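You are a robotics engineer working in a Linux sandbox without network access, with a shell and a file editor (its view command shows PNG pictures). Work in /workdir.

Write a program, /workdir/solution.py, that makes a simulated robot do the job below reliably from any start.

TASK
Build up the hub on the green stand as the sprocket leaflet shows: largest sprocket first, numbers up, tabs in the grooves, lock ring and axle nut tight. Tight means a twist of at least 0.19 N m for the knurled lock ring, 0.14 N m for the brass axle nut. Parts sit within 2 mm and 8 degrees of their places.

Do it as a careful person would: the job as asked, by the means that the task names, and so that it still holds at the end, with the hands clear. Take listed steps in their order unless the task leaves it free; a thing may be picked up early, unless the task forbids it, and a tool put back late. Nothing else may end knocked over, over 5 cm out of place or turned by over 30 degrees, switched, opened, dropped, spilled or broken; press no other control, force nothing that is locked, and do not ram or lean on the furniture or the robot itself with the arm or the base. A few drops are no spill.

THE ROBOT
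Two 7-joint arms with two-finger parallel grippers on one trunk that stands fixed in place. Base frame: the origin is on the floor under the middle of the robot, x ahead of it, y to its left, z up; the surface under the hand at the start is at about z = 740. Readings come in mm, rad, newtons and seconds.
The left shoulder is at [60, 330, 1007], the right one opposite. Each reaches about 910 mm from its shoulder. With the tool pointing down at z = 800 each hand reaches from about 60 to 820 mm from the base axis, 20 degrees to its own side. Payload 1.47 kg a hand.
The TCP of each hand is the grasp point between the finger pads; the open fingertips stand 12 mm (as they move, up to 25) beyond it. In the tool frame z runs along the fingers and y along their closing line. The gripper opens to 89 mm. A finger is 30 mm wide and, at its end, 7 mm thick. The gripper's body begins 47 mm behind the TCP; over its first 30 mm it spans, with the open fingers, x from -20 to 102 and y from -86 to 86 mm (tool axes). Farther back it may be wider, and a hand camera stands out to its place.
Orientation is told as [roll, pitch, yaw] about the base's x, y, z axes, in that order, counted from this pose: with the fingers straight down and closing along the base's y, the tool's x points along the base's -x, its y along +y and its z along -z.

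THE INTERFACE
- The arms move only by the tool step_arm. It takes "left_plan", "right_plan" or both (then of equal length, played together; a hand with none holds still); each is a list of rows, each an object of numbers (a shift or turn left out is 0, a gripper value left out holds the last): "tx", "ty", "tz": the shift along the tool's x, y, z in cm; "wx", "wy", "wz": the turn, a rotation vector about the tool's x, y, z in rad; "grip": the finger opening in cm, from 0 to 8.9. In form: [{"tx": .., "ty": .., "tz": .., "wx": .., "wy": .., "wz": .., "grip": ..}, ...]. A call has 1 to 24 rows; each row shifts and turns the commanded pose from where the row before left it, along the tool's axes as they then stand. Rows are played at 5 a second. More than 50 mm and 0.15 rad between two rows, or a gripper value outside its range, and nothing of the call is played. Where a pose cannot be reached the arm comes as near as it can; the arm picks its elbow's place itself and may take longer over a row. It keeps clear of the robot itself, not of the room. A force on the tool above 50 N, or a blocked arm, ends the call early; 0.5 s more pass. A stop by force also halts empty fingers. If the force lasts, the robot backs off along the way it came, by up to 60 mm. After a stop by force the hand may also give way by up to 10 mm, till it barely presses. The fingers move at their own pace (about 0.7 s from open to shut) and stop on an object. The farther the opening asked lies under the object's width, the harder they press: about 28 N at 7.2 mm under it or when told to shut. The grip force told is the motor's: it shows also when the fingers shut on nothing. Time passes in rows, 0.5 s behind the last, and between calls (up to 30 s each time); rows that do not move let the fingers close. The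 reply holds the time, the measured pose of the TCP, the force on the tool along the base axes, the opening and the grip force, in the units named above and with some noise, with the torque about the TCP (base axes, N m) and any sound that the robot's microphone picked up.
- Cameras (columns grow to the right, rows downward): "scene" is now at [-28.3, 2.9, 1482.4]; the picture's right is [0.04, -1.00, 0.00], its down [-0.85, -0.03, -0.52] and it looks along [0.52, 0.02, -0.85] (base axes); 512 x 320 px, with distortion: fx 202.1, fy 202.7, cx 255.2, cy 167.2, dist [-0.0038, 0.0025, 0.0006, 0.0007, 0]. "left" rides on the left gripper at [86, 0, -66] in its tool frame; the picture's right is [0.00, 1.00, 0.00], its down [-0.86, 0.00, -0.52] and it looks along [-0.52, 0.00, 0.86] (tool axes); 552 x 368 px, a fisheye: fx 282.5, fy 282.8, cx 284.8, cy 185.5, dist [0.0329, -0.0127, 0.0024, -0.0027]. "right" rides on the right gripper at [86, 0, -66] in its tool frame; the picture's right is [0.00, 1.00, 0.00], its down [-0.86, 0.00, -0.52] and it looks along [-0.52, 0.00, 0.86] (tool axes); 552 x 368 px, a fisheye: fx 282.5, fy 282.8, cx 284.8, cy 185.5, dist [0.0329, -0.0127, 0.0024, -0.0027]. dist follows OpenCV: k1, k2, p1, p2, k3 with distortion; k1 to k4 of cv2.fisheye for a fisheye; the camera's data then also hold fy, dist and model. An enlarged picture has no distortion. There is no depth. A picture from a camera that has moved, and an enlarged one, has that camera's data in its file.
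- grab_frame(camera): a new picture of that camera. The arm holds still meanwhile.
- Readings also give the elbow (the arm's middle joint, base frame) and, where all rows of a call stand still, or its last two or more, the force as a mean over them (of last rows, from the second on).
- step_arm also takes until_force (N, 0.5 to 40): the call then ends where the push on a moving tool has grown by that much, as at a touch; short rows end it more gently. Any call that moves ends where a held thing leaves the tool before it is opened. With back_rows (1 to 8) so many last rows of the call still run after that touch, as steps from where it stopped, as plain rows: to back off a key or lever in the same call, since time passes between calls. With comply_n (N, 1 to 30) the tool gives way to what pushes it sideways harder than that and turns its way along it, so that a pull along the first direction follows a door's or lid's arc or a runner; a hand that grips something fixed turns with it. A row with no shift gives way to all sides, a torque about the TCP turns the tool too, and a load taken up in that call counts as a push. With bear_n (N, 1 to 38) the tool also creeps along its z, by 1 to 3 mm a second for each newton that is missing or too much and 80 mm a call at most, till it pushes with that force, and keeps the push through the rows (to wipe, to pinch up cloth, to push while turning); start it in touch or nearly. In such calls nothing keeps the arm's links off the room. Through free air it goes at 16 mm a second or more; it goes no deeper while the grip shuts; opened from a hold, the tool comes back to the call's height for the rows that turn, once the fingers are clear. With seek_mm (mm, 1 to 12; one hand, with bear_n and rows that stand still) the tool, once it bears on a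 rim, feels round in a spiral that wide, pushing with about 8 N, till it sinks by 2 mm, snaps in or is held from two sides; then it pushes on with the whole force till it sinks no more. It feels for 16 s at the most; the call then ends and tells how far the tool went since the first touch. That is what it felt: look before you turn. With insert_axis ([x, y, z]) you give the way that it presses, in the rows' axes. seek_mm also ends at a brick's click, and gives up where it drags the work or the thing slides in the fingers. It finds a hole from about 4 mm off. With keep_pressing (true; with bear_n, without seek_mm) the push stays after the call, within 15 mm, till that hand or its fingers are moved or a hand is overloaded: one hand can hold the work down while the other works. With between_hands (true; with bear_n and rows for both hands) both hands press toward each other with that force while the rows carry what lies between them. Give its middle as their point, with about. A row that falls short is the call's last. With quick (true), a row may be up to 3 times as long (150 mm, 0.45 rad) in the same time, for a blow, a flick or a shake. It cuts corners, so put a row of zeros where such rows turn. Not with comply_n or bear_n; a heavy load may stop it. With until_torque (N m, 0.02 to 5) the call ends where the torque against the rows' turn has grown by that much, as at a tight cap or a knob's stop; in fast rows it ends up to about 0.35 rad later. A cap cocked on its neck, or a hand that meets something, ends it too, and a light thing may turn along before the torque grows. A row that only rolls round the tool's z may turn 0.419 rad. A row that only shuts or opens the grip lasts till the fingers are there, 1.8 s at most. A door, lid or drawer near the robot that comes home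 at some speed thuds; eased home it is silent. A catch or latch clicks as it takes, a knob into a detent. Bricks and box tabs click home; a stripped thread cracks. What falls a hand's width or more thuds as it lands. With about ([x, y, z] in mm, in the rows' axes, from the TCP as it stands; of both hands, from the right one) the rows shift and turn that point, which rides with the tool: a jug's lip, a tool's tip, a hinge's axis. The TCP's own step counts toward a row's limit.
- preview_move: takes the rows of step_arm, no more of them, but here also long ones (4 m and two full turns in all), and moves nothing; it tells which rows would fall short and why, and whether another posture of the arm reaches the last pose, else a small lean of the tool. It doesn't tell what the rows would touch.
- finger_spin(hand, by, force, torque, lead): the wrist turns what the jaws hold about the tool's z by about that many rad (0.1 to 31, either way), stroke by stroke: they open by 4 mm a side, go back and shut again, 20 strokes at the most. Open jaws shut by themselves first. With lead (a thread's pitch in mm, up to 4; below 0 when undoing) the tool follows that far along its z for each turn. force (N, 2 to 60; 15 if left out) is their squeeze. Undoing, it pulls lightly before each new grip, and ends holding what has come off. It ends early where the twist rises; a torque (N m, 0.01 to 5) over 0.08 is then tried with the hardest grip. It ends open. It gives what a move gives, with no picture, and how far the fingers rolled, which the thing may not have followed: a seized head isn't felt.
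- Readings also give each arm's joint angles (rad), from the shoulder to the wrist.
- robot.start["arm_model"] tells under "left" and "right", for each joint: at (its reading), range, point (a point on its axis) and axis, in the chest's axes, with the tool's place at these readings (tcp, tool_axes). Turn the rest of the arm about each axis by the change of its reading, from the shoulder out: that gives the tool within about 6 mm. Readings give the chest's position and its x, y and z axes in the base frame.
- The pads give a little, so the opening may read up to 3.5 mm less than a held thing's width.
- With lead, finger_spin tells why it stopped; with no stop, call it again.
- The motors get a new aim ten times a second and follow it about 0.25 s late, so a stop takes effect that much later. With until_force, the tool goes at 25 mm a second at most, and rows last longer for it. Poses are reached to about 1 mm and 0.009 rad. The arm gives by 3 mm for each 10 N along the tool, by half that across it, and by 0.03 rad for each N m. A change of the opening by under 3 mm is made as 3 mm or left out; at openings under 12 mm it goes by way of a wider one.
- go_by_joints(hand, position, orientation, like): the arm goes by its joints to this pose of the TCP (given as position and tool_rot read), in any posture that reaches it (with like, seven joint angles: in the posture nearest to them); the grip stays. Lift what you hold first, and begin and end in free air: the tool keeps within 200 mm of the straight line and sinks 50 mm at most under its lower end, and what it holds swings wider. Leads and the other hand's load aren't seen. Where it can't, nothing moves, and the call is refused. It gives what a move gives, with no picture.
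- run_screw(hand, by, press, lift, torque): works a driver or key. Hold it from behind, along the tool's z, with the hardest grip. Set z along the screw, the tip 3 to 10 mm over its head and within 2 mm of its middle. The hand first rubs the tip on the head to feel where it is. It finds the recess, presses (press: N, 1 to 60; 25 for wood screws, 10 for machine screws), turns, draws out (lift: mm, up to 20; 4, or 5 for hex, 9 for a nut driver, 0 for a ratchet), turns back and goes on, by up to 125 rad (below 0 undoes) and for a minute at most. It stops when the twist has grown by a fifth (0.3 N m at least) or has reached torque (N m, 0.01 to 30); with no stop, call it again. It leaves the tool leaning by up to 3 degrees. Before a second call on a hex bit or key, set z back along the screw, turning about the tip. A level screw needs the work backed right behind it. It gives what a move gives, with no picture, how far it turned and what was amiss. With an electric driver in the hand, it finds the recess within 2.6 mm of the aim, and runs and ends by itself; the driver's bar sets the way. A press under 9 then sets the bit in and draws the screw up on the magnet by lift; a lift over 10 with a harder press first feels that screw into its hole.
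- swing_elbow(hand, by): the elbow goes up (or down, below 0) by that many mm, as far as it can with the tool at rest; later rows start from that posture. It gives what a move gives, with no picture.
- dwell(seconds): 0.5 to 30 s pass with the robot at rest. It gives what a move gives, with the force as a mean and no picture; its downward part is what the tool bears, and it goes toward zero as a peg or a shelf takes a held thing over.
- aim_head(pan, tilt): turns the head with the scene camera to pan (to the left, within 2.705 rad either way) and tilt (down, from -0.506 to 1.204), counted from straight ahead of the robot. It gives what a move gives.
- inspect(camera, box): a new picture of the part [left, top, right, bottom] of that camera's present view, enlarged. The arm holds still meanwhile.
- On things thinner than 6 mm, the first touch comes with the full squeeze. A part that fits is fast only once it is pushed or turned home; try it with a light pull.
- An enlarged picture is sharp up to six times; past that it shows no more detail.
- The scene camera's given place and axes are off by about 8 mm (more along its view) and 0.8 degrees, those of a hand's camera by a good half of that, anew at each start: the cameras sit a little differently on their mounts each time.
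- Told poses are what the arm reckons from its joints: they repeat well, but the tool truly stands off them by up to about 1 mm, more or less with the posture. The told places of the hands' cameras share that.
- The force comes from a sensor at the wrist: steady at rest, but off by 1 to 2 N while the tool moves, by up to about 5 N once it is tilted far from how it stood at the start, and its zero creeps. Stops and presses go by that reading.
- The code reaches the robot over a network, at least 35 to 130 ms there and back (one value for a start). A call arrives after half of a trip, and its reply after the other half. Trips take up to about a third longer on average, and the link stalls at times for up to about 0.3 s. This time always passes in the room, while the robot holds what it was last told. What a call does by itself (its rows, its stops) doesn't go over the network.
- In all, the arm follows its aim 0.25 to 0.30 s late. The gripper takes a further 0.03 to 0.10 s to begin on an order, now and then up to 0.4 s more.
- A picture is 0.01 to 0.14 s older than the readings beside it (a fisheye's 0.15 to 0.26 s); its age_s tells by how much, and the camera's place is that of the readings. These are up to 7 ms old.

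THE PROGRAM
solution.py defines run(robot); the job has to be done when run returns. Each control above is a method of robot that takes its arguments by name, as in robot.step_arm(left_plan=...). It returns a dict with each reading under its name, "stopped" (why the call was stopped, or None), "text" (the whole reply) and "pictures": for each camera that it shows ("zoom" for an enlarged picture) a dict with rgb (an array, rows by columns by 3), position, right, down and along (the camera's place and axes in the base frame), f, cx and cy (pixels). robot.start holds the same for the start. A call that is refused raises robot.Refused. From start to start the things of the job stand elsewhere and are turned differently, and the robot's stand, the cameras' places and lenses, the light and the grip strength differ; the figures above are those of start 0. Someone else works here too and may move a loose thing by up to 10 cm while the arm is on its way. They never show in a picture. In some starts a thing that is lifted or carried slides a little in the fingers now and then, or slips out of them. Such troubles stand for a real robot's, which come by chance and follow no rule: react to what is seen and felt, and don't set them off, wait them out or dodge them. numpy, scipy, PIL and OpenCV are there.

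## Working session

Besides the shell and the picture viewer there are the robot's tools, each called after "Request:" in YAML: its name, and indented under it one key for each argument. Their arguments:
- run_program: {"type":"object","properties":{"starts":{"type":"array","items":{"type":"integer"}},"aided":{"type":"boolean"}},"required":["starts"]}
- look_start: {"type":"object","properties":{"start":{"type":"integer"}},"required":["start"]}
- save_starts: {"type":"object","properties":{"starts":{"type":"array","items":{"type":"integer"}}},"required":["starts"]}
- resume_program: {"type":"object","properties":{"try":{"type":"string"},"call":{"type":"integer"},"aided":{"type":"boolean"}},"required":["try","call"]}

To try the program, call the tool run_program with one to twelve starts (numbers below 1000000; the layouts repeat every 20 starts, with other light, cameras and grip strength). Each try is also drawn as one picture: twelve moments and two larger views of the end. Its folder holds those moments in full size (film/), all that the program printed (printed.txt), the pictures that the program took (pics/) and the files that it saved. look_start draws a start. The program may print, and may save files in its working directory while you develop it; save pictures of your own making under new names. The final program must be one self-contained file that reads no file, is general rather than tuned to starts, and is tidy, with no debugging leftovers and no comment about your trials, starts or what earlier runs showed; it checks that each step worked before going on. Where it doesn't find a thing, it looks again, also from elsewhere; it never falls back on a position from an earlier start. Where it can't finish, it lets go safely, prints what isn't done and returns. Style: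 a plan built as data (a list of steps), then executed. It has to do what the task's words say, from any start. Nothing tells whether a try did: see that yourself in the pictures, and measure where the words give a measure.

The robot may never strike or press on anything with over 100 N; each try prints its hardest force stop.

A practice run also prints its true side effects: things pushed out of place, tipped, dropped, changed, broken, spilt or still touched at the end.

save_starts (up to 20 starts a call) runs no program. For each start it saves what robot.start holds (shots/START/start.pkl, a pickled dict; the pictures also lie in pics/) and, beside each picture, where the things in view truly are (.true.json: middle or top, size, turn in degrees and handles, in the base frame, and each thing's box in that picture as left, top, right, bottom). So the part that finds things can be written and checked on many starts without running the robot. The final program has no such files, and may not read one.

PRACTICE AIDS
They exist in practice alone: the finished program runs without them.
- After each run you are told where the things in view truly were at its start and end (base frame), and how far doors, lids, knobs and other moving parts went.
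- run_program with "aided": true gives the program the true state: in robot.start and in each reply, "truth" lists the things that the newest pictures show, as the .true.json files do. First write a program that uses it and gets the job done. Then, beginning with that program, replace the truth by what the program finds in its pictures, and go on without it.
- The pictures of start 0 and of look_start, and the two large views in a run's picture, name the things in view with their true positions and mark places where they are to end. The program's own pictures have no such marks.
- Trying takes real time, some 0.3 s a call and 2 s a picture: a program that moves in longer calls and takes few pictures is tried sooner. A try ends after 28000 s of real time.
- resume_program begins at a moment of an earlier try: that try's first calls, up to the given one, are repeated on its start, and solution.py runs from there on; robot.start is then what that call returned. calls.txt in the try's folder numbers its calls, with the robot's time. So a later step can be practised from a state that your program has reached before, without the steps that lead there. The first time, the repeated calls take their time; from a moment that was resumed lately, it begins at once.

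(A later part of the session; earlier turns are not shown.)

```bash
cd /workdir && ls && wc -l src/*.py && cat src/a_*.py src/b_*.py
```

```text
__pycache__
bak
dev
pics
runs
shots
solution.py
src
start0
   91 src/a_head.py
  162 src/b_shapes.py
  164 src/c_vision.py
  226 src/d_robot.py
  144 src/e_parts.py
  122 src/f_find.py
  662 src/g_job.py
 1571 total
import math
from contextlib import suppress
from dataclasses import dataclass
from typing import Callable

import cv2
import numpy as np
from scipy.spatial.transform import Rotation

UP = np.array([0.0, 0.0, 1.0])


# ---------------------------------------------------------------- frames

def turn(x=0.0, y=0.0, z=0.0):
    """The rotation matrix of a rotation vector."""
    return Rotation.from_rotvec([x, y, z]).as_matrix()


def rotvec(matrix):
    return Rotation.from_matrix(matrix).as_rotvec()


def wrap(angle, period=2 * math.pi):
    """The equivalent angle nearest to zero."""
    return (angle + period / 2) % period - period / 2


class Pose:
    """A rigid frame: origin p in mm and axes R."""

    def __init__(self, p=(0, 0, 0), R=np.eye(3)):
        self.p, self.R = np.array(p, float), np.array(R, float)

    def __call__(self, points):
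        return np.asarray(points, float) @ self.R.T + self.p

    def __mul__(self, other):
        return Pose(self(other.p), self.R @ other.R)

    def __add__(self, shift):
        return Pose(self.p + shift, self.R)

    def at_height(self, z):
        return Pose([self.p[0], self.p[1], z], self.R)

    @property
    def inv(self):
        return Pose(-self.p @ self.R, self.R.T)

    @property
    def yaw(self):
        return math.atan2(self.R[1, 0] - self.R[0, 1], self.R[0, 0] + self.R[1, 1])

    @property
    def tilt(self):
        return math.acos(min(1.0, self.R[2, 2]))


def angle_between(one, other):
    return np.linalg.norm(rotvec(one.R.T @ other.R))


def level(p, yaw=0.0):
    return Pose(p, turn(z=yaw))


def spins(count, first=0.0, period=2 * math.pi):
    return [first + period * k / count for k in range(count)]


def yawed(yaws):
    return [level([0, 0, 0], yaw) for yaw in yaws]


def mean_pose(poses):
    return Pose(np.mean([q.p for q in poses], 0), Rotation.from_matrix([q.R for q in poses]).mean().as_matrix())


TOOL_DOWN = np.diag([-1.0, 1.0, -1.0])
CAMERA_MOUNT = Pose([86, 0, -66], turn(y=-0.5435) @ turn(z=math.pi / 2))


def tool_axes(yaw, pitch=0.0):
    return turn(z=yaw) @ turn(y=pitch) @ TOOL_DOWN


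def fingertip(opening):
    """How far the fingertips stand beyond the TCP: they swing on 55 mm links."""
    return math.sqrt(55 ** 2 - (opening / 2 - 9) ** 2) - 30.04


# ---------------------------------------------------------------- shapes
# A shape is a function of the eye's place (in the thing's frame, origin on its top face) that
# gives points on the edges to be seen from there, and their directions.

def path(corners, spacing=1.0, trim=0.25):
    """Points and directions along a polyline, leaving out its very corners."""
    points, tangents = [], []
    for a, b in zip(np.array(corners[:-1], float), np.array(corners[1:], float)):
        length = np.linalg.norm(b - a)
        n = max(1, round((length - 2 * trim) / spacing))
        share = (trim + (np.arange(n) + 0.5) / n * (length - 2 * trim)) / length
        points.append(a + share[:, None] * (b - a)), tangents.append(np.tile((b - a) / length, (n, 1)))
    return np.vstack(points), np.vstack(tangents)


def arc(radius, z=0.0, start=0.0, end=2 * math.pi, spacing=1.0):
    n = max(2, round(abs(end - start) * radius / spacing))
    a = start + (np.arange(n) + 0.5) / n * (end - start)
    return (np.stack([radius * np.cos(a), radius * np.sin(a), z + 0 * a], 1),
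            np.stack([-np.sin(a), np.cos(a), 0 * a], 1) * np.sign(end - start))


def polar(radius, angle, z=0.0):
    return radius * math.cos(angle), radius * math.sin(angle), z


def joined(*edges):
    return np.vstack([e[0] for e in edges]), np.vstack([e[1] for e in edges])


def repeated(edges, count, first=0.0):
    spins = [turn(z=first + 2 * math.pi * k / count).T for k in range(count)]
    return joined(*[(edges[0] @ spin, edges[1] @ spin) for spin in spins])


def finger_shape(opening):
    """The outline of both fingers as the hand's camera sees it, in the tool frame."""
    lines = [[(15, 6.96, -11), (15, 6.96, -4)], [(14.3, 5.3, -0.9), (14.3, 2, -0.9)],
             [(11, -0.03, -0.68), (-10, -0.03, -0.68)], [(-15.18, -0.07, -5), (-15.18, -0.07, -32)],
             [(6.85, 13.96, -26), (6.85, 13.96, -12)], [(6.85, 12.5, -10.59), (6.85, 9.5, -10.59)]]
    points, tangents = joined(*[path(np.add(line, [0, opening / 2, fingertip(opening)]), 0.5) for line in lines])
    edges = joined((points, tangents), (points * [1, -1, 1], tangents * [1, -1, 1]))
    return lambda eye: edges


def backwards(edges):
    return edges[0], -edges[1]


def sides(eye, radius, low, high):
    """The two outlines of an upright cylinder."""
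    towards, spread = math.atan2(eye[1], eye[0]), math.acos(radius / max(radius, math.hypot(*eye[:2])))
    return joined(*[path([polar(radius, a, low), polar(radius, a, high)]) for a in (towards - spread, towards + spread)])


def unhidden(shape, columns, pose=Pose()):
    """The shape of a thing at this pose, less what upright tubes (inner, outer, low, high) on the z axis hide."""
    def seen(eye):
        points, tangents = shape(eye)
        start, ray, keep = pose(points), pose(eye) - pose(points), np.ones(len(points), bool)
        for inner, outer, low, high in columns:
            first, last = (np.maximum((z - start[:, 2]) / ray[:, 2], 0) for z in (low, high))
            nearest = np.clip(-(start * ray)[:, :2].sum(1) / (ray[:, :2] ** 2).sum(1), first, last)
            radii = [np.linalg.norm(start[:, :2] + t[:, None] * ray[:, :2], axis=1) for t in (nearest, first, last)]
            keep &= (start[:, 2] > high - 0.05) | (radii[0] > outer - 0.15) | (np.max(radii, 0) < inner)
        return points[keep], tangents[keep]
    return seen


def plate(outline, thickness, bore=None):
    """A flat part: its outline (material on the left), and the foot of the walls that face the eye."""
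    points, tangents = outline
    outward = np.cross(tangents, UP)

    def seen(eye):
        facing = ((eye - points) * outward).sum(1) > 0.1 * np.linalg.norm(eye - points, axis=1)
        return joined(outline, (points[facing] - thickness * UP, tangents[facing]), *([bore] if bore else []))
    return seen


def windows(inner, outer, inner_angle, first):
    """Six windows between spokes."""
    a, b = inner_angle, math.radians(20.85)
    return repeated(joined(arc(inner, 0, -a, a), path([polar(inner, a), polar(outer, b)]),
                           arc(outer, 0, b, -b), path([polar(outer, -b), polar(inner, -a)])), 6, first)


def pitch_radius(teeth):
    return 6.35 / math.sin(math.pi / teeth)


def sprocket_shape(teeth):
    """A sprocket with its number and a tab towards -x and a tooth towards -y."""
    pitch, half, tab = pitch_radius(teeth), math.pi / teeth, 0.167
    flank = [(pitch + 2.25, 0.83, 0), polar(pitch - 3.27, half - 2.07 / pitch), polar(pitch - 4.05, half)]
    tooth = path([np.multiply(q, [1, -1, 1]) for q in flank[::-1]] + flank)
    third = joined(path([polar(17.5, -tab), polar(15.6, -tab), polar(15.6, tab), polar(17.5, tab)], 0.6),
                   arc(17.5, 0, tab, 2 * math.pi / 3 - tab))
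    edges = [repeated(tooth, teeth, -math.pi / 2), backwards(repeated(third, 3, math.pi))]
    if teeth >= 19:
        edges.append(windows(23.43, pitch - 10.7, math.radians(15.73), math.pi / 6))
    return plate(joined(*edges), 1.9)


def guard_shape():
    return plate(joined(arc(61.5), backwards(arc(17.45)), windows(27.8, 51.7, math.radians(17.8), 0)), 1.9)


def ring_shape(outer, inner, height):
    spacing = min(1.0, outer / 16)
    flat = plate(arc(outer, spacing=spacing), height, arc(inner, spacing=spacing))
    return lambda eye: joined(flat(eye), sides(eye, outer, -height, 0)) if height > 5 else flat(eye)


def sleeve_shape():
    """The sleeve as seen from any side, with both edges of the chamfers that face the eye."""
    def seen(eye):
        towards = math.atan2(eye[1], eye[0])
        edges = [sides(eye, 9.0, -11.5, -0.5)]
        for z, inwards in ((0.0, -1), (-12.0, 1)):
            edges.append(arc(9.0, z + 0.45 * inwards, towards - 1.45, towards + 1.45, 0.8))
            if (z - eye[2]) * inwards > 0.2 * np.linalg.norm(eye):
                edges += [arc(8.57, z, spacing=0.8), arc(5.62, z, spacing=0.8),
                          arc(5.3, z + 0.33 * inwards, towards + 1.64, towards + 4.64, 0.8)]
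        return joined(*edges)
    return seen


def posed(shape, pose):
    """The shape of a thing that lies at this pose."""
    def seen(eye):
        points, tangents = shape(pose.inv(eye))
        return pose(points), tangents @ pose.R.T
    return seen


def nut_shape():
    """The nut with two of its flats facing along x."""
    return plate(path([polar(9.66, math.pi / 6 + k * math.pi / 3) for k in range(7)], 0.5), 9.0, arc(5.26, spacing=0.5))


# The hub's frame lies on top of the grooved body, with a groove towards -x.
SHOULDER, BODY_TOP, THREAD_TOP, AXLE_TOP = -37.2, 0.8, 10.8, 36.6
HUB_COLUMNS = [(0, 4.9, THREAD_TOP, AXLE_TOP - 1.1), (0, 13.6, 0, THREAD_TOP), (0, 17.14, -37.9, 0), (0, 20.56, -43.04, -37.9)]


def hub_top_shape(eye):
    """The axle and the top of the lock ring's thread."""
    towards = math.atan2(eye[1], eye[0])
    return joined(arc(13.3, THREAD_TOP, spacing=0.7), arc(4.8, THREAD_TOP, towards - 1.3, towards + 1.3, 0.5),
                  arc(3.87, AXLE_TOP, spacing=0.7), arc(4.92, 35.5, towards + 1.7, towards + 4.58, 0.7),
                  sides(eye, 4.87, 19, 35), sides(eye, 4.8, 11, 17))


def hub_shape():
    half, hole = 0.2, arc(1.12, -43, spacing=0.7)
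    groove = joined(*[path([polar(17.1, a, -37.6), polar(17.1, a, -1)]) for a in (-half, half)])
    land = arc(17.1, 0, half, 2 * math.pi / 3 - half)
    body = joined(arc(28.93, -43), repeated((hole[0] + [24.4, 0, 0], hole[1]), 18, math.pi / 2), arc(20.56, -37.6),
                  repeated(joined(groove, land), 3, math.pi))
    return unhidden(lambda eye: joined(body, sides(eye, 17.1, -37.6, 0), hub_top_shape(eye)), HUB_COLUMNS)
```

```bash
cd /workdir && cat src/c_*.py src/d_*.py
```

```text
# ---------------------------------------------------------------- seeing

class View:
    """An undistorted picture with the pose of its camera. `hidden` marks pixels to ignore."""

    def __init__(self, picture, camera):
        self.rgb = np.asarray(picture["rgb"])
        self.f, self.centre = picture["f"], np.array([picture["cx"], picture["cy"]])
        self.camera = camera
        self.tone = np.sqrt(self.rgb.astype(np.float32) / 255 + 0.02)
        self.smooth = cv2.GaussianBlur(self.tone, (0, 0), 1.0)
        self.hidden = np.zeros(self.rgb.shape[:2], np.uint8)

    def pixels(self, points):
        q = self.camera.inv(points)
        return self.centre + self.f * q[..., :2] / np.maximum(q[..., 2:], 1.0)

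    def hide(self, corners):
        hull = cv2.convexHull(np.round(self.pixels(corners)).astype(np.int32))
        cv2.fillConvexPoly(self.hidden, hull, 1)

    def shows(self, uv, margin=3):
        height, width = self.hidden.shape
        u, v = np.round(uv).astype(int)[..., 0], np.round(uv).astype(int)[..., 1]
        inside = (u >= margin) & (u < width - margin) & (v >= margin) & (v < height - margin)
        return inside & (self.hidden[np.clip(v, 0, height - 1), np.clip(u, 0, width - 1)] == 0)

    def edges_near(self, uv, normal, reach):
        """For each pixel: the distance along its normal to the likeliest edge, how clear that
        edge is (0 to 1), and whether the picture grows lighter (+1) or darker (-1) there."""
        steps = np.arange(-reach - 1, reach + 1.01, 0.5)
        along = normal[:, ::-1] * [1, -1]
        line = uv[:, None] + steps[None, :, None] * normal[:, None]
        profile = sum(sample(self.smooth, line + k * along[:, None]) for k in (-1.5, 0, 1.5)) / 3
        slope = profile[:, 2:] - profile[:, :-2]
        rise = slope.sum(2)
        strength = np.linalg.norm(slope, axis=2)
        left, mid, right = strength[:, :-2], strength[:, 1:-1], strength[:, 2:]
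        steps, clear = steps[2:-2], mid / (mid + 0.02)
        merit = clear * ((mid >= left) & (mid > right)) * np.exp(-0.5 * (steps / reach) ** 2)
        pick = np.arange(len(uv)), merit.argmax(1)
        bend = np.minimum((left + right - 2 * mid)[pick], -1e-6)
        offset = steps[pick[1]] + np.clip(0.25 * (left - right)[pick] / bend, -0.3, 0.3)
        return offset, clear[pick] * (merit[pick] > 0), np.sign(rise[:, 1:-1][pick])


def sample(image, uv):
    uv = uv.astype(np.float32)
    return cv2.remap(image, uv[..., 0], uv[..., 1], cv2.INTER_LINEAR, borderMode=cv2.BORDER_REPLICATE)


class Map:
    """Views laid onto the xy plane of a pose, as a field of edge directions."""

    def __init__(self, views, plane, half, cell):
        self.plane, self.cell = plane, cell
        self.eye = plane.inv(views[0].camera.p)
        self.half = np.ceil(np.broadcast_to(half, 2) / cell).astype(int)
        x, y = np.meshgrid(*(np.arange(-n, n + 1) * cell for n in self.half))
        points = plane(np.stack([x, y, 0 * x], -1))
        self.rgb = np.zeros(x.shape + (3,), np.float32)
        self.field = np.zeros(x.shape + (2,), np.float32)
        for view in views:
            uv = view.pixels(points)
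            seen = view.shows(uv)
            blur = 0.5 * cell * view.f / np.linalg.norm(view.camera.p - plane.p)
            tone = sample(cv2.GaussianBlur(view.tone, (0, 0), max(blur, 0.5)), uv)
            gx, gy = (cv2.Sobel(tone, cv2.CV_32F, i, 1 - i) / 8 for i in (1, 0))
            field = np.stack([(gx * gx - gy * gy).sum(2), 2 * (gx * gy).sum(2)], -1)
            field /= (gx * gx + gy * gy).sum(2, keepdims=True) + 0.018 ** 2
            self.field[seen], self.rgb[seen] = field[seen], sample(view.rgb, uv)[seen]

    def match(self, shape):
        """How well the shape's edges lie on the map's, for each place of its origin. The shape
        is drawn as the camera would see it in the middle."""
        (points, tangents), eye = shape(self.eye), self.eye
        ends = [eye[:2] + (q - eye)[:, :2] * (eye[2] / (eye[2] - q[:, 2:])) for q in (points, points + 0.1 * tangents)]
        angle = 2 * np.arctan2(*(ends[1] - ends[0]).T[::-1])
        cells = np.round(ends[0] / self.cell).astype(int)
        size = np.abs(cells).max(initial=1)
        stamp = np.zeros((2 * size + 1, 2 * size + 1, 2), np.float32)
        np.add.at(stamp, tuple((cells + size).T[::-1]), -np.stack([np.cos(angle), np.sin(angle)], 1) / max(len(cells), 1))
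        return sum(cv2.filter2D(self.field[..., k], -1, stamp[..., k], borderType=cv2.BORDER_CONSTANT) for k in (0, 1))

    def pose(self, column, row):
        return self.plane * Pose([*(np.array([column, row]) - self.half) * self.cell, 0])


def search(view, shape, guess, spread, variants=(Pose(),)):
    """The best place for the shape in the plane of `guess`, within `spread` mm, and the best of its variants."""
    radius = np.linalg.norm(shape(guess.inv(view.camera.p))[0], axis=1).max(initial=1)
    chart = Map([view], guess, radius + spread, float(np.clip((radius + spread) / 110, 0.3, 0.7)))
    n = int(spread / chart.cell)
    low, best = chart.half[0] - n, (-1.0, guess)
    for variant in variants:
        scores = chart.match(posed(shape, variant))[low:low + 2 * n + 1, low:low + 2 * n + 1]
        _, score, _, (column, row) = cv2.minMaxLoc(scores)
        if score > best[0]:
            best = score, chart.pose(column + low, row + low) * variant
    return best[1]


def best_of(fits):
    return max(fits, key=lambda fit: fit[1])


def refine(pairs, pose, slack, reaches=(7, 5, 3, 2, 2)):
    """Fits the pose of a thing to (view, shape) pairs. `slack` is how far it may go along and
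    about its own axes (mm, rad). Returns the pose and the share of its edges that are seen."""
    moved, glare, support = np.zeros(6), 0.0, 0.0
    stiffness = np.diag(np.append(1 / np.maximum(slack, 1e-6) ** 2, 4.0))
    for reach in reaches:
        rows, offsets, clears = [], [], []
        for view, shape in pairs:
            points, tangents = shape(pose.inv(view.camera.p))
            shown = view.shows(view.pixels(pose(points)), reach + 3)
            points, tangents = points[shown], tangents[shown]
            if len(points) < 12:
                return pose, 0.0
            uv = view.pixels(pose(points))
            normal = (view.pixels(pose(points + 0.01 * tangents)) - uv)[:, ::-1] * [1, -1]
            normal /= np.linalg.norm(normal, axis=1, keepdims=True) + 1e-12
            offset, clear, rise = view.edges_near(uv, normal, reach)
            pull = np.stack([((view.pixels(pose(points + 0.01 * axis)) - uv) * normal).sum(1) * 100
                             for axis in np.eye(3)], 1)
            rows.append(np.column_stack([pull, np.cross(points, pull), rise]))
            offsets.append(offset), clears.append(clear)
        rows, offset, clear = np.vstack(rows), np.concatenate(offsets), np.concatenate(clears)
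        step = np.append(np.zeros(6), glare)
        for width in reach * np.array([0.6, 0.4, 0.3, 0.25]):
            weight = clear ** 2 / (1 + ((offset - rows @ step) / width) ** 2) ** 2
            step = np.linalg.solve(rows.T * weight @ rows + stiffness,
                                   rows.T * weight @ offset - stiffness @ np.append(moved, 0))
        pose, moved, glare = pose * Pose(step[:3], turn(*step[3:6])), moved + step[:6], step[6]
        support = float(np.mean(np.exp(-0.5 * (offset - rows @ step) ** 2) * (clear > 0.3)))
    return pose, support


def hand_view(picture, tool, mount, opening):
    """A hand camera's view, with the fingers masked."""
    view = View(picture, tool * mount)
    tip, y = fingertip(opening), opening / 2
    for side in (-1, 1):
        for xs, ys, zs in (((-15.5, 15.5), (y - 0.3, y + 7.3), (tip - 40, tip)),
                           ((-12, 13), (y + 1, y + 16), (tip - 42, tip - 10)),
                           ((-12, 14), (y - 3, y + 26), (-47, tip - 36))):
            view.hide(tool([(a, side * b, c) for a in xs for b in ys for c in zs]))
    return view


def fit_mount(picture, opening):
    """Where a hand's camera truly sits, from a picture of its own fingers, and how well that fits."""
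    view, shape = View(picture, CAMERA_MOUNT), finger_shape(opening)
    facing = Pose([0, 0, fingertip(opening)], turn(y=0.75 * math.pi))
    best, jitter = (Pose(), 0.0), np.random.default_rng(0)
    for depth in range(-15, 16, 3):
        seen = search(view, posed(shape, facing.inv), facing * Pose([0, 0, depth]), 18)
        for k in range(5):
            nudge = Pose(jitter.normal(0, 0.3, 3), turn(*jitter.normal(0, 0.01, 3)))
            start = (seen if k < 3 else best[0] * facing) * nudge * facing.inv
            fit = refine([(view, shape)], start, [10, 10, 10, 0.02, 0.02, 0.02], (6, 4, 3, 2, 2, 1.5))
            best = best_of([best, fit])
    return best[0].inv * CAMERA_MOUNT, best[1]


# ---------------------------------------------------------------- the robot

class Trouble(Exception):
    """A step did not go as it should."""


class OutOfReach(Trouble):
    """An arm does not get to a pose."""


class Missing(Trouble):
    """A search has been in vain."""


class Link:
    """Calls the robot's controls and keeps the newest value of each reading."""

    def __init__(self, robot):
        self.robot, self.reply = robot, robot.start

    def __call__(self, control, **arguments):
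        try:
            reply = getattr(self.robot, control)(**arguments)
        except self.robot.Refused as refusal:
            raise Trouble(f"{control} was refused: {refusal}")
        self.reply = {**self.reply, **reply}
        return reply


class Head:
    def __init__(self, link):
        self.link, self.whole = link, link.robot.start["pictures"]["scene"]

    @staticmethod
    def camera(picture):
        return Pose(picture["position"], np.column_stack([picture[k] for k in ("right", "down", "along")]))

    def aim(self, pan, tilt):
        self.link("aim_head", pan=pan, tilt=tilt)
        self.whole = self.link("grab_frame", camera="scene")["pictures"]["scene"]

    def look(self, points=None):
        """An enlarged view of the points, or of all that the camera sees. None if they lie outside it."""
        size = np.array(self.whole["rgb"].shape[1::-1])
        low, high = np.zeros(2), size
        if points is not None:
            uv = View(self.whole, self.camera(self.whole)).pixels(points)
            low, high = np.clip(uv.min(0), 0, size), np.clip(uv.max(0), 0, size)
        if min(high - low) < 12:
            return None
        picture = self.link("inspect", camera="scene", box=[int(v) for v in (*low, *high)])["pictures"]["zoom"]
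        return View(picture, self.camera(picture))


class Arm:
    def __init__(self, link, name):
        self.link, self.name, self.side = link, name, 1 if name == "left" else -1
        self.lens, self.model = link.robot.start["pictures"][name], link.robot.start["arm_model"][name]
        self.mount, self.aim, self.rests = CAMERA_MOUNT, self.pose, 1
        self.missed = []        # goals that it has lately failed to reach

    def reading(self, name):
        return np.array(self.link.reply[f"{self.name}_{name}"], float)

    @property
    def pose(self):
        return Pose(self.reading("position"), Rotation.from_euler("xyz", self.reading("tool_rot")).as_matrix() @ TOOL_DOWN)

    @property
    def opening(self):
        return float(self.reading("grip_width"))

    def heading(self, tool):
        """The tool's yaw, counted so that the wrist never turns through its end stop."""
        middle = 2.4 * self.side
        return middle + wrap(math.atan2(-tool.R[0, 1], tool.R[1, 1]) - middle)

    def rows_through(self, goals, step, swing=0.14, sink=25.0):
        """Rows along the straight ways from goal to goal, and the pose that they command. They are
        rounded as the robot rounds them, and each makes up for the rounding of the one before."""
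        aim, rows = self.aim, []
        for goal in goals:
            start = aim
            spin = self.heading(goal) - self.heading(start)
            lean = rotvec((turn(z=spin) @ start.R).T @ goal.R)
            count = math.ceil(max(np.linalg.norm(goal.p - start.p) / step, (start.p[2] - goal.p[2]) / sink,
                                  (abs(spin) + np.linalg.norm(lean)) / swing, 0.5))
            for share in np.arange(1, count + 1) / count:
                row = aim.inv * Pose(start.p + share * (goal.p - start.p), turn(z=share * spin) @ start.R @ turn(*share * lean))
                shift, twist = np.round(row.p, 1), np.round(rotvec(row.R), 3)
                rows.append(dict(zip(("tx", "ty", "tz", "wx", "wy", "wz"), map(float, [*shift / 10, *twist]))))
                aim = aim * Pose(shift, turn(*twist))
        return rows, aim

    def play(self, rows, **stops):
        """Plays the rows and returns why they were stopped, or None."""
        for first in range(0, len(rows), 24):
            stopped = self.link("step_arm", **{f"{self.name}_plan": rows[first:first + 24]}, **stops)["stopped"]
            if stopped:
                return stopped
        return None

    def move(self, *goals, step=45.0, opening=None):
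        """Goes through free air, from goal to goal, and comes to rest. The poses reached scatter
        about the commanded ones, so their running mean keeps `aim` true."""
        rows, self.aim = self.rows_through(goals, step)
        if opening is not None:
            rows[0]["grip"] = round(opening / 10, 2)
        stopped = self.play(rows + [{}, {}])
        miss = self.aim.inv * self.pose
        if stopped or np.linalg.norm(miss.p) > 5 or angle_between(self.aim, self.pose) > 0.04:
            self.aim, self.rests = self.pose, 1
            if stopped and "left the tool" in stopped:
                raise Trouble(f"the part slipped out of the {self.name} hand")
            self.missed.append(goals[-1])
            raise OutOfReach(f"the {self.name} arm did not get there: {stopped or 'it fell short'}")
        self.rests = min(self.rests + 1, 4)
        self.aim = self.aim * Pose(miss.p / self.rests, turn(*rotvec(miss.R) / self.rests))

    def feel(self, goal, force, step=2.0):
        """Goes towards the goal and tells whether a touch stopped it."""
        start = self.aim
        rows, self.aim = self.rows_through([goal], step)
        if not self.play(rows, until_force=force):
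            return False
        way = self.aim.p - start.p
        self.aim, self.rests = Pose(start.p + way * ((self.pose.p - start.p) @ way) / (way @ way), self.aim.R), 1
        return True

    def grip(self, opening):
        self.play([{"grip": round(opening / 10, 2)}, {}, {}])
        return self.opening

    def spin(self, turns, **limit):
        """Turns what the fingers hold along a thread of 1 mm pitch, or back. Returns the turns that
        were made and why they ended early, or None."""
        start, made, stopped = self.pose.p[2], 0.0, None
        for _ in range(6):
            left = (abs(turns) - made) * 2 * math.pi
            if stopped or left < 0.5:
                break
            if made:
                self.move(self.aim.at_height(start - math.copysign(made, turns)))
            reply = self.link("finger_spin", hand=self.name, by=math.copysign(min(left, 31), turns),
                              lead=math.copysign(1, turns), **limit)
            made, stopped = made + abs(reply["fingers rolled"]) / (2 * math.pi), reply["stopped"]
            note("spun", made, self.pose.p[2] - start, self.opening, stopped)
            self.unwind()
        return made, stopped

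    def unwind(self):
        """Rolls the wrist back to the middle of its range."""
        roll = self.side * self.reading("joint angles")[6]
        count = math.ceil(abs(roll) / 0.4 + 1e-9)
        self.play([{"wz": round(roll / count, 3)}] * count + [{}, {}])
        self.aim = self.pose

    def posture_for(self, goal):
        """Joint angles for the goal with the elbow up, and how far they leave the tool from it."""
        bearing = self.side * -math.atan2(goal.p[1] - self.model["point"][0][1], goal.p[0] - self.model["point"][0][0])
        angles = np.array([bearing + 0.3, 0, -0.3, 1.9, 0, 1.2, wrap(bearing + self.side * self.heading(goal) - math.pi)])
        chest = Pose(self.link.reply["chest position"], np.transpose(self.link.reply["chest axes"]))
        for _ in range(30):
            frame, joints = chest, []
            for angle, at, point, axis in zip(angles, self.model["at"], self.model["point"], self.model["axis"]):
                joints.append((frame(point), frame.R @ axis))
                frame = frame * Pose(point, turn(*np.multiply(axis, angle - at))) * Pose(np.negative(point))
            tool = frame * Pose(self.model["tcp"], np.transpose(self.model["tool_axes"]))
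            slopes = np.array([[*np.cross(axis, tool.p - point), *300 * axis] for point, axis in joints]).T
            slopes[:, 2] = 0
            miss = np.append(goal.p - tool.p, 300 * rotvec(goal.R @ tool.R.T))
            change = slopes.T @ np.linalg.solve(slopes @ slopes.T + 100 * np.eye(6), miss)
            angles += change * min(1.0, 0.3 / (np.abs(change).max() + 1e-9))
        return angles, np.linalg.norm(miss)

    def reaches(self, goal):
        """Whether the arm gets to the goal in its working posture, away from the wrist's end stops."""
        if any(math.dist(goal.p, missed.p) < 100 and angle_between(goal, missed) < 0.3 for missed in self.missed):
            return False
        angles, miss = self.posture_for(goal)
        low, high = np.transpose(self.model["range"])
        return miss < 1 and 0.6 < angles[3] < high[3] - 0.015 and all(((low + 0.25 < angles) & (angles < high - 0.25))[4:])

    def follows(self, *goals):
        """Whether the robot's own preview finds the way through the goals in reach."""
        reply = self.link("preview_move", **{f"{self.name}_plan": self.rows_through(goals, 200, 0.8, 200)[0]})
        return "fall short" not in reply["text"]

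    @property
    def parking(self):
        return Pose([280, 480 * self.side, 1020], tool_axes(self.side * 1.571))

    def unfold(self):
        """Goes to the parking place by the joints, into the posture that it works in."""
        self.link("go_by_joints", hand=self.name, position=self.parking.p.tolist(),
                  orientation=[0.0, 0.0, self.side * 1.571], like=self.posture_for(self.parking)[0].tolist())
        self.aim = self.parking

    def picture(self, point, radius):
        """An enlarged picture of what lies within `radius` of the point."""
        x, y, z = (self.pose * self.mount).inv(point)
        height, width = self.lens["rgb"].shape[:2]
        scale = self.lens["f"] * math.atan2(math.hypot(x, y), z) / (math.hypot(x, y) + 1e-9)
        half = float(np.clip(self.lens["f"] * radius / math.hypot(x, y, z), 46, height / 2))
        u = np.clip(self.lens["cx"] + scale * x, half, width - half)
        v = np.clip(self.lens["cy"] + scale * y, half, height - half)
        box = [int(round(edge)) for edge in (u - half, v - half, u + half, v + half)]
        return self.link("inspect", camera=self.name, box=box)["pictures"]["zoom"]

    def look(self, point, radius):
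        picture = self.picture(point, radius)
        return hand_view(picture, self.pose, self.mount, self.opening)

    def calibrate(self):
        """Finds the camera's true place on the hand from pictures of the fingers."""
        fits = []
        for opening in (30, 60, 89):
            self.grip(opening)
            picture = self.picture(self.pose([0, 0, fingertip(opening) - 8]), 24 + 0.55 * opening)
            fits.append(fit_mount(picture, self.opening))
        good = [mount for mount, support in fits if support > 0.75]
        if not good:
            raise Trouble(f"the {self.name} camera does not show its fingers clearly")
        self.mount = mean_pose(good)
```

```bash
cd /workdir && cat src/e_*.py src/f_*.py
```

```text
# ---------------------------------------------------------------- the parts and how to hold them

TABLE, BOARD, STAND_TOP = -134.3, -125.3, -111.0        # heights in the hub's frame
BOARD_LOW, BOARD_HIGH = np.array([-172, -381]), np.array([159, 381])


@dataclass(frozen=True)
class Grasp:
    tool: Pose      # in the part's frame
    width: float
    lean: float     # the tool's pitch, where it is free to choose; the hand comes in along it

    @property
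    def opening(self):
        return min(89.0, self.width + 6)


def upright_grasp(yaw, width, depth, offset=(0, 0)):
    """Fingers straight down, their tips `depth` under the part's top."""
    axes = tool_axes(yaw)
    return Grasp(Pose(-axes @ [*offset, fingertip(width) - depth], axes), width, 0.0)


def corner_grasp(yaw, pitch, width, depth, inset=0.0, lean=0.0):
    """Fingers leaning, their lowest corners `depth` under the part's top."""
    axes = tool_axes(yaw, pitch)
    corner = turn(z=yaw) @ [inset, 0, -depth]
    return Grasp(Pose(corner - axes @ [-15, 0, fingertip(width)], axes), width, lean)


def rim_grasps(radius, directions, depth):
    """Grasps across a rim, in the directions in which it is narrowest and lies flat on the pads."""
    half = math.pi / directions
    return [upright_grasp(yaw, 2 * radius * math.cos(half), depth) for yaw in spins(directions, math.pi / 2 + half)]


def sprocket_grasps(teeth):
    if teeth > 21:      # wider than the jaws: by the middle, through two windows
        return [corner_grasp(yaw, math.pi / 4, 47.0, 7) for yaw in spins(6)]
    return rim_grasps(pitch_radius(teeth) + 2.25, 12 if teeth >= 19 else 18, 5.5 if teeth > 12 else 4.2)


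def tumbled_grasps(pose):
    """Grasps from straight above for the sleeve where it leans or lies on its side."""
    middle, fall = pose([0, 0, -6]), math.atan2(pose.R[1, 2], pose.R[0, 2])
    tools = [Pose(middle - axes @ [offset, 0, fingertip(18) - 5], axes)
             for axes in (tool_axes(fall), tool_axes(fall + math.pi)) for offset in (0, -10, 10)]
    return [Grasp(pose.inv * tool, 18, 0.0) for tool in tools]


@dataclass(frozen=True, eq=False)
class Kind:
    name: str
    shape: Callable
    radius: float
    bore: float
    height: float
    perch: float                # its top over the board while it sits on its peg
    grasps: list
    corners: int = 0            # how often its outline repeats; 0 if it is round
    keyed: bool = False         # it has tabs
    face: tuple = (0, 0)        # the radii between which its colour is judged
    tint: Callable = None       # of (redder, yellower) than its surroundings: 0 to 1
    tilts: tuple = (0.15, 0.3)  # how far it may lean where it has been dropped

    @property
    def tops(self):
        """The heights of its top on its peg, on the board and on the table, in the hub's frame."""
        return BOARD + self.perch, BOARD + self.height, TABLE + self.height


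def ramp(value, none, full):
    return np.clip((value - none) / (full - none), 0, 1)


GUARD = Kind("spoke guard", guard_shape(), 61.5, 17.5, 2, 14, corners=6,
             grasps=[corner_grasp(yaw, math.pi / 4, 55.6, 7) for yaw in spins(6, math.pi / 6)])
SPROCKETS = [Kind(f"{teeth}-tooth sprocket", sprocket_shape(teeth), pitch_radius(teeth) + 2.25, 15.6, 2, 14,
                  sprocket_grasps(teeth), corners=teeth, keyed=True) for teeth in (28, 24, 21, 19, 17, 15, 13, 12)]
SPACER = Kind("spacer ring", ring_shape(21.0, 17.5, 2.3), 21, 17.5, 2.85, 12.9, rim_grasps(21, 18, 3.7),
              face=(18, 20.5), tint=lambda redder, yellower: ramp(redder, 0.1, 0.3))
LOCK_RING = Kind("lock ring", ring_shape(20.87, 14.72, 8.6), 21, 14.7, 9, 17, rim_grasps(21, 12, 6),
                 face=(15.5, 20), tint=lambda redder, yellower: ramp(yellower, 0, -0.15))
SLEEVE = Kind("sleeve", sleeve_shape(), 9, 5.3, 12, 17,
              [upright_grasp(yaw, 18, 8, (offset, 0)) for offset in (0, -10, 10) for yaw in spins(24)]
              + [corner_grasp(yaw, pitch, 18, 10, 4, pitch) for pitch in (0.25, 0.45) for yaw in spins(24)],
              face=(5.8, 8.2), tint=lambda redder, yellower: ramp(yellower, 0.02, -0.12), tilts=(0.3, 0.55, 0.8, math.pi / 2))
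NUT = Kind("axle nut", nut_shape(), 9.7, 5, 9, 17, [upright_grasp(yaw, 16.8, 6) for yaw in spins(6, math.pi / 2)], corners=6,
           face=(5.8, 8.0), tint=lambda redder, yellower: ramp(yellower, 0.02, 0.15))


@dataclass(frozen=True)
class Step:
    kind: Kind
    mouth: float        # the height on the hub at which its bore has to find the shaft
    seat: float         # the height of its underside when it is home
    torque: float = 0   # N m, for the parts that are screwed on

    @property
    def top(self):
        return self.seat + self.kind.height


def build_plan():
    """The leaflet's steps."""
    stack = [GUARD, SPROCKETS[0]]
    for sprocket in SPROCKETS[1:]:
        stack += [SPACER, sprocket]
    plan, height = [], SHOULDER
    for kind in stack:
        plan.append(Step(kind, BODY_TOP, height))
        height += kind.height
    return plan + [Step(LOCK_RING, THREAD_TOP, height, torque=0.28),
                   Step(SLEEVE, AXLE_TOP, THREAD_TOP),
                   Step(NUT, AXLE_TOP, THREAD_TOP + SLEEVE.height, torque=0.2)]


# ---------------------------------------------------------------- room for the hand

def block(xs, ys, zs):
    return np.stack(np.meshgrid(*[np.linspace(a, b, 2 + int(abs(b - a) / 9)) for a, b in (xs, ys, zs)]), -1).reshape(-1, 3)


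def hand_points(opening):
    """Points that fill the hand, in the tool frame."""
    y, tip = opening / 2, fingertip(opening)
    knuckle = np.array([0, 55 + 0.37 * opening, -36 - 0.38 * opening])
    link = np.linspace([0, y + 16, tip - 42], knuckle, 7)
    finger = np.vstack([block((-15, 15), (y, y + 7), (tip - 40, tip)), block((-10, 10), (y + 7, y + 14), (tip - 42, tip - 10)),
                        link + [7, 0, 0], link - [7, 0, 0], block((-7, 7), (knuckle[1],) * 2, (knuckle[2] - 20, knuckle[2]))])
    body = [block((-21 - 0.16 * back, 31 + 0.07 * back), (-53, 53), (-47 - back,) * 2) for back in range(0, 161, 16)]
    return np.vstack([finger, finger * [1, -1, 1], *body,
                      block((-59, -34), (-18, 18), (-124, -83)), block((82, 114), (-15, 15), (-102, -66))])


def clearance(points, columns):
    """The least distance from the points to upright columns (x, y, radius, low, high)."""
    x, y, radius, low, high = np.reshape(columns, (-1, 5)).T[:, :, None]
    beside = np.hypot(points[:, 0] - x, points[:, 1] - y) - radius
    beyond = np.maximum(low - points[:, 2], points[:, 2] - high)
    outside, inside = np.hypot(np.maximum(beside, 0), np.maximum(beyond, 0)), np.minimum(np.maximum(beside, beyond), 0)
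    return float((outside + inside).min(initial=np.inf))


# ---------------------------------------------------------------- finding the parts

@dataclass(eq=False)
class Sighting:
    kind: Kind
    pose: Pose
    score: float
    view: View = None   # the hand's close view, if the pose comes from one

    def near(self, other, distance):
        return math.dist(self.pose.p[:2], other.pose.p[:2]) < distance


def find_stand(view):
    """The middle of the green stand's top, or None."""
    chart = Map([view], level([500, 0, 762]), (330, 520), 2.0)
    red, green, blue = np.log(cv2.GaussianBlur(chart.rgb, (0, 0), 1.0) + 12).transpose(2, 0, 1)
    mask = ((green - red > 0.15) & (green - blue > 0.08)).astype(np.uint8)
    best, stand = 45.0, None
    for contour in cv2.findContours(cv2.morphologyEx(mask, cv2.MORPH_CLOSE, np.ones((5, 5))), cv2.RETR_EXTERNAL, cv2.CHAIN_APPROX_NONE)[0]:
        centre, size, _ = cv2.minAreaRect(contour)
        miss = np.abs(np.multiply(size, chart.cell) - 113).sum()
        if miss < best:
            best, stand = miss, chart.pose(*centre).p
    return stand


def find_hub(view, shape, guess, reach, rises):
    """The hub's pose within reach of the guess, and how well it fits."""
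    fits = []
    for rise in rises:
        pose = guess + rise * UP
        for spread, count in ((reach, 6), (15, 6), (5, 24)):
            pose = search(view, shape, level(pose.p), spread, yawed(spins(count, period=2 * math.pi / 3)))
        fits.append(refine([(view, shape)], pose, [4, 4, 4 if len(rises) > 1 else 0, 0, 0, 0.05]))
    pose, support = best_of(fits)
    return level(pose.p, wrap(pose.yaw, 2 * math.pi / 3)), support


def ring_mean(chart, image, inner, outer):
    n = int(outer / chart.cell) + 1
    radius = np.hypot(*np.meshgrid(*[np.arange(-n, n + 1) * chart.cell] * 2))
    ring = ((radius >= inner) & (radius <= outer)).astype(np.float32)
    return cv2.filter2D(image, -1, ring / ring.sum())


def tinge(chart, kind):
    """For each place in the map, how well its colour suits the part: from 0.4 to 1."""
    tone = np.log(chart.rgb + 12)
    if not kind.tint:
        return np.ones(tone.shape[:2])
    colour = ring_mean(chart, tone, *kind.face) - ring_mean(chart, tone, kind.face[1] + 5, kind.face[1] + 10)
    red, green, blue = colour.transpose(2, 0, 1)
    return 0.4 + 0.6 * kind.tint(red - green, red - blue)


def stances(kind, tilt, count):
    """The ways in which the part may lean by this much, each in `count` turns that tell its outline apart."""
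    middle = Pose([0, 0, -kind.height / 2])
    falls = spins(1 if tilt == 0 else 16 if tilt < 1 else 36)
    turns = yawed(spins(count * (2 if kind is GUARD else 1), period=2 * math.pi / kind.corners) if kind.corners else [0.0])
    return [middle * Pose(R=turn(tilt * math.cos(fall), tilt * math.sin(fall))) * middle.inv * spin
            for fall in falls for spin in turns]


def evidence(shape, eye):
    """A shape that shows only a few straight edges fits many things, so it counts for less."""
    return min(1.0, len(shape(eye)[0]) / 180) ** 0.5


def spot_parts(chart, kinds, lost=None):
    """Places in the map that may hold the parts; the lost one may also lean. Parts on top of each
    other are allowed for, but a small part counts less inside a clearly seen large one."""
    free, sightings = np.ones(chart.rgb.shape[:2], np.float32), []
    for kind in sorted(dict.fromkeys(kinds), key=lambda k: (-k.radius, k is LOCK_RING)):
        outline = kind.shape(1e4 * UP)
        shapes = [(stance.yaw, posed(lambda eye: outline, stance)) for stance in stances(kind, 0, 6)]
        if kind is lost:
            shapes += [(stance.yaw, posed(kind.shape, stance)) for tilt in kind.tilts for stance in stances(kind, tilt, 6)]
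        scores, yaws = np.zeros_like(free), np.zeros_like(free)
        for yaw, shape in shapes:
            match = chart.match(shape) * evidence(shape, chart.eye)
            yaws[match > scores], scores = yaw, np.maximum(scores, match)
        scores *= (0.6 + 0.4 * free) * tinge(chart, kind)
        for rank in range(kinds.count(kind) + 3):
            _, score, _, (column, row) = cv2.minMaxLoc(scores)
            cv2.circle(scores, (column, row), int(kind.radius / chart.cell), 0, -1)
            if score > 0.22:
                sightings.append(Sighting(kind, level(chart.pose(column, row).p, chart.plane.yaw + yaws[row, column]), score))
            if score > 0.35 and rank < kinds.count(kind):
                cv2.circle(free, (column, row), int(kind.radius / chart.cell), 0, -1)
    return sightings


def along_sight(view, pose, rise):
    """The pose, moved along the line of sight till it is so much higher."""
    ray = pose.p - view.camera.p
    return pose + ray * rise / ray[2]


def leeway(kind, shift, rise, tilt):
    return [shift, shift, rise, tilt, tilt, 0.05 * bool(kind.corners)]


def fit_part(view, kind, guess, spread, tilt=0.0, shape=None):
    """The pose of a part that lies near the guess and leans by about this much, and how well it fits."""
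    shape, ways, fits = shape or kind.shape, stances(kind, tilt, 10), []
    for variants in [[way] for way in ways] if kind is SLEEVE else [ways]:
        pose = search(view, shape, guess, spread, variants)
        if kind.keyed:
            pose = search(view, shape, pose, 1.5, yawed(spins(kind.corners)))
        pose, support = refine([(view, shape)], pose, leeway(kind, 3, 2, 0.15 if tilt else 0.02))
        if tilt and support > 0.4:
            pose, support = refine([(view, shape)], pose, leeway(kind, 3, 2, 0.15))
        fits.append((pose, support * evidence(kind.shape, pose.inv(view.camera.p))))
    pose, support = best_of(fits)
    if kind is SPACER:      # a plain ring also fits the sprockets' bores
        chart = Map([view], pose, 32, 0.5)
        support *= min(1.0, 1.5 * tinge(chart, kind)[tuple(chart.half)])
    return pose, support
```

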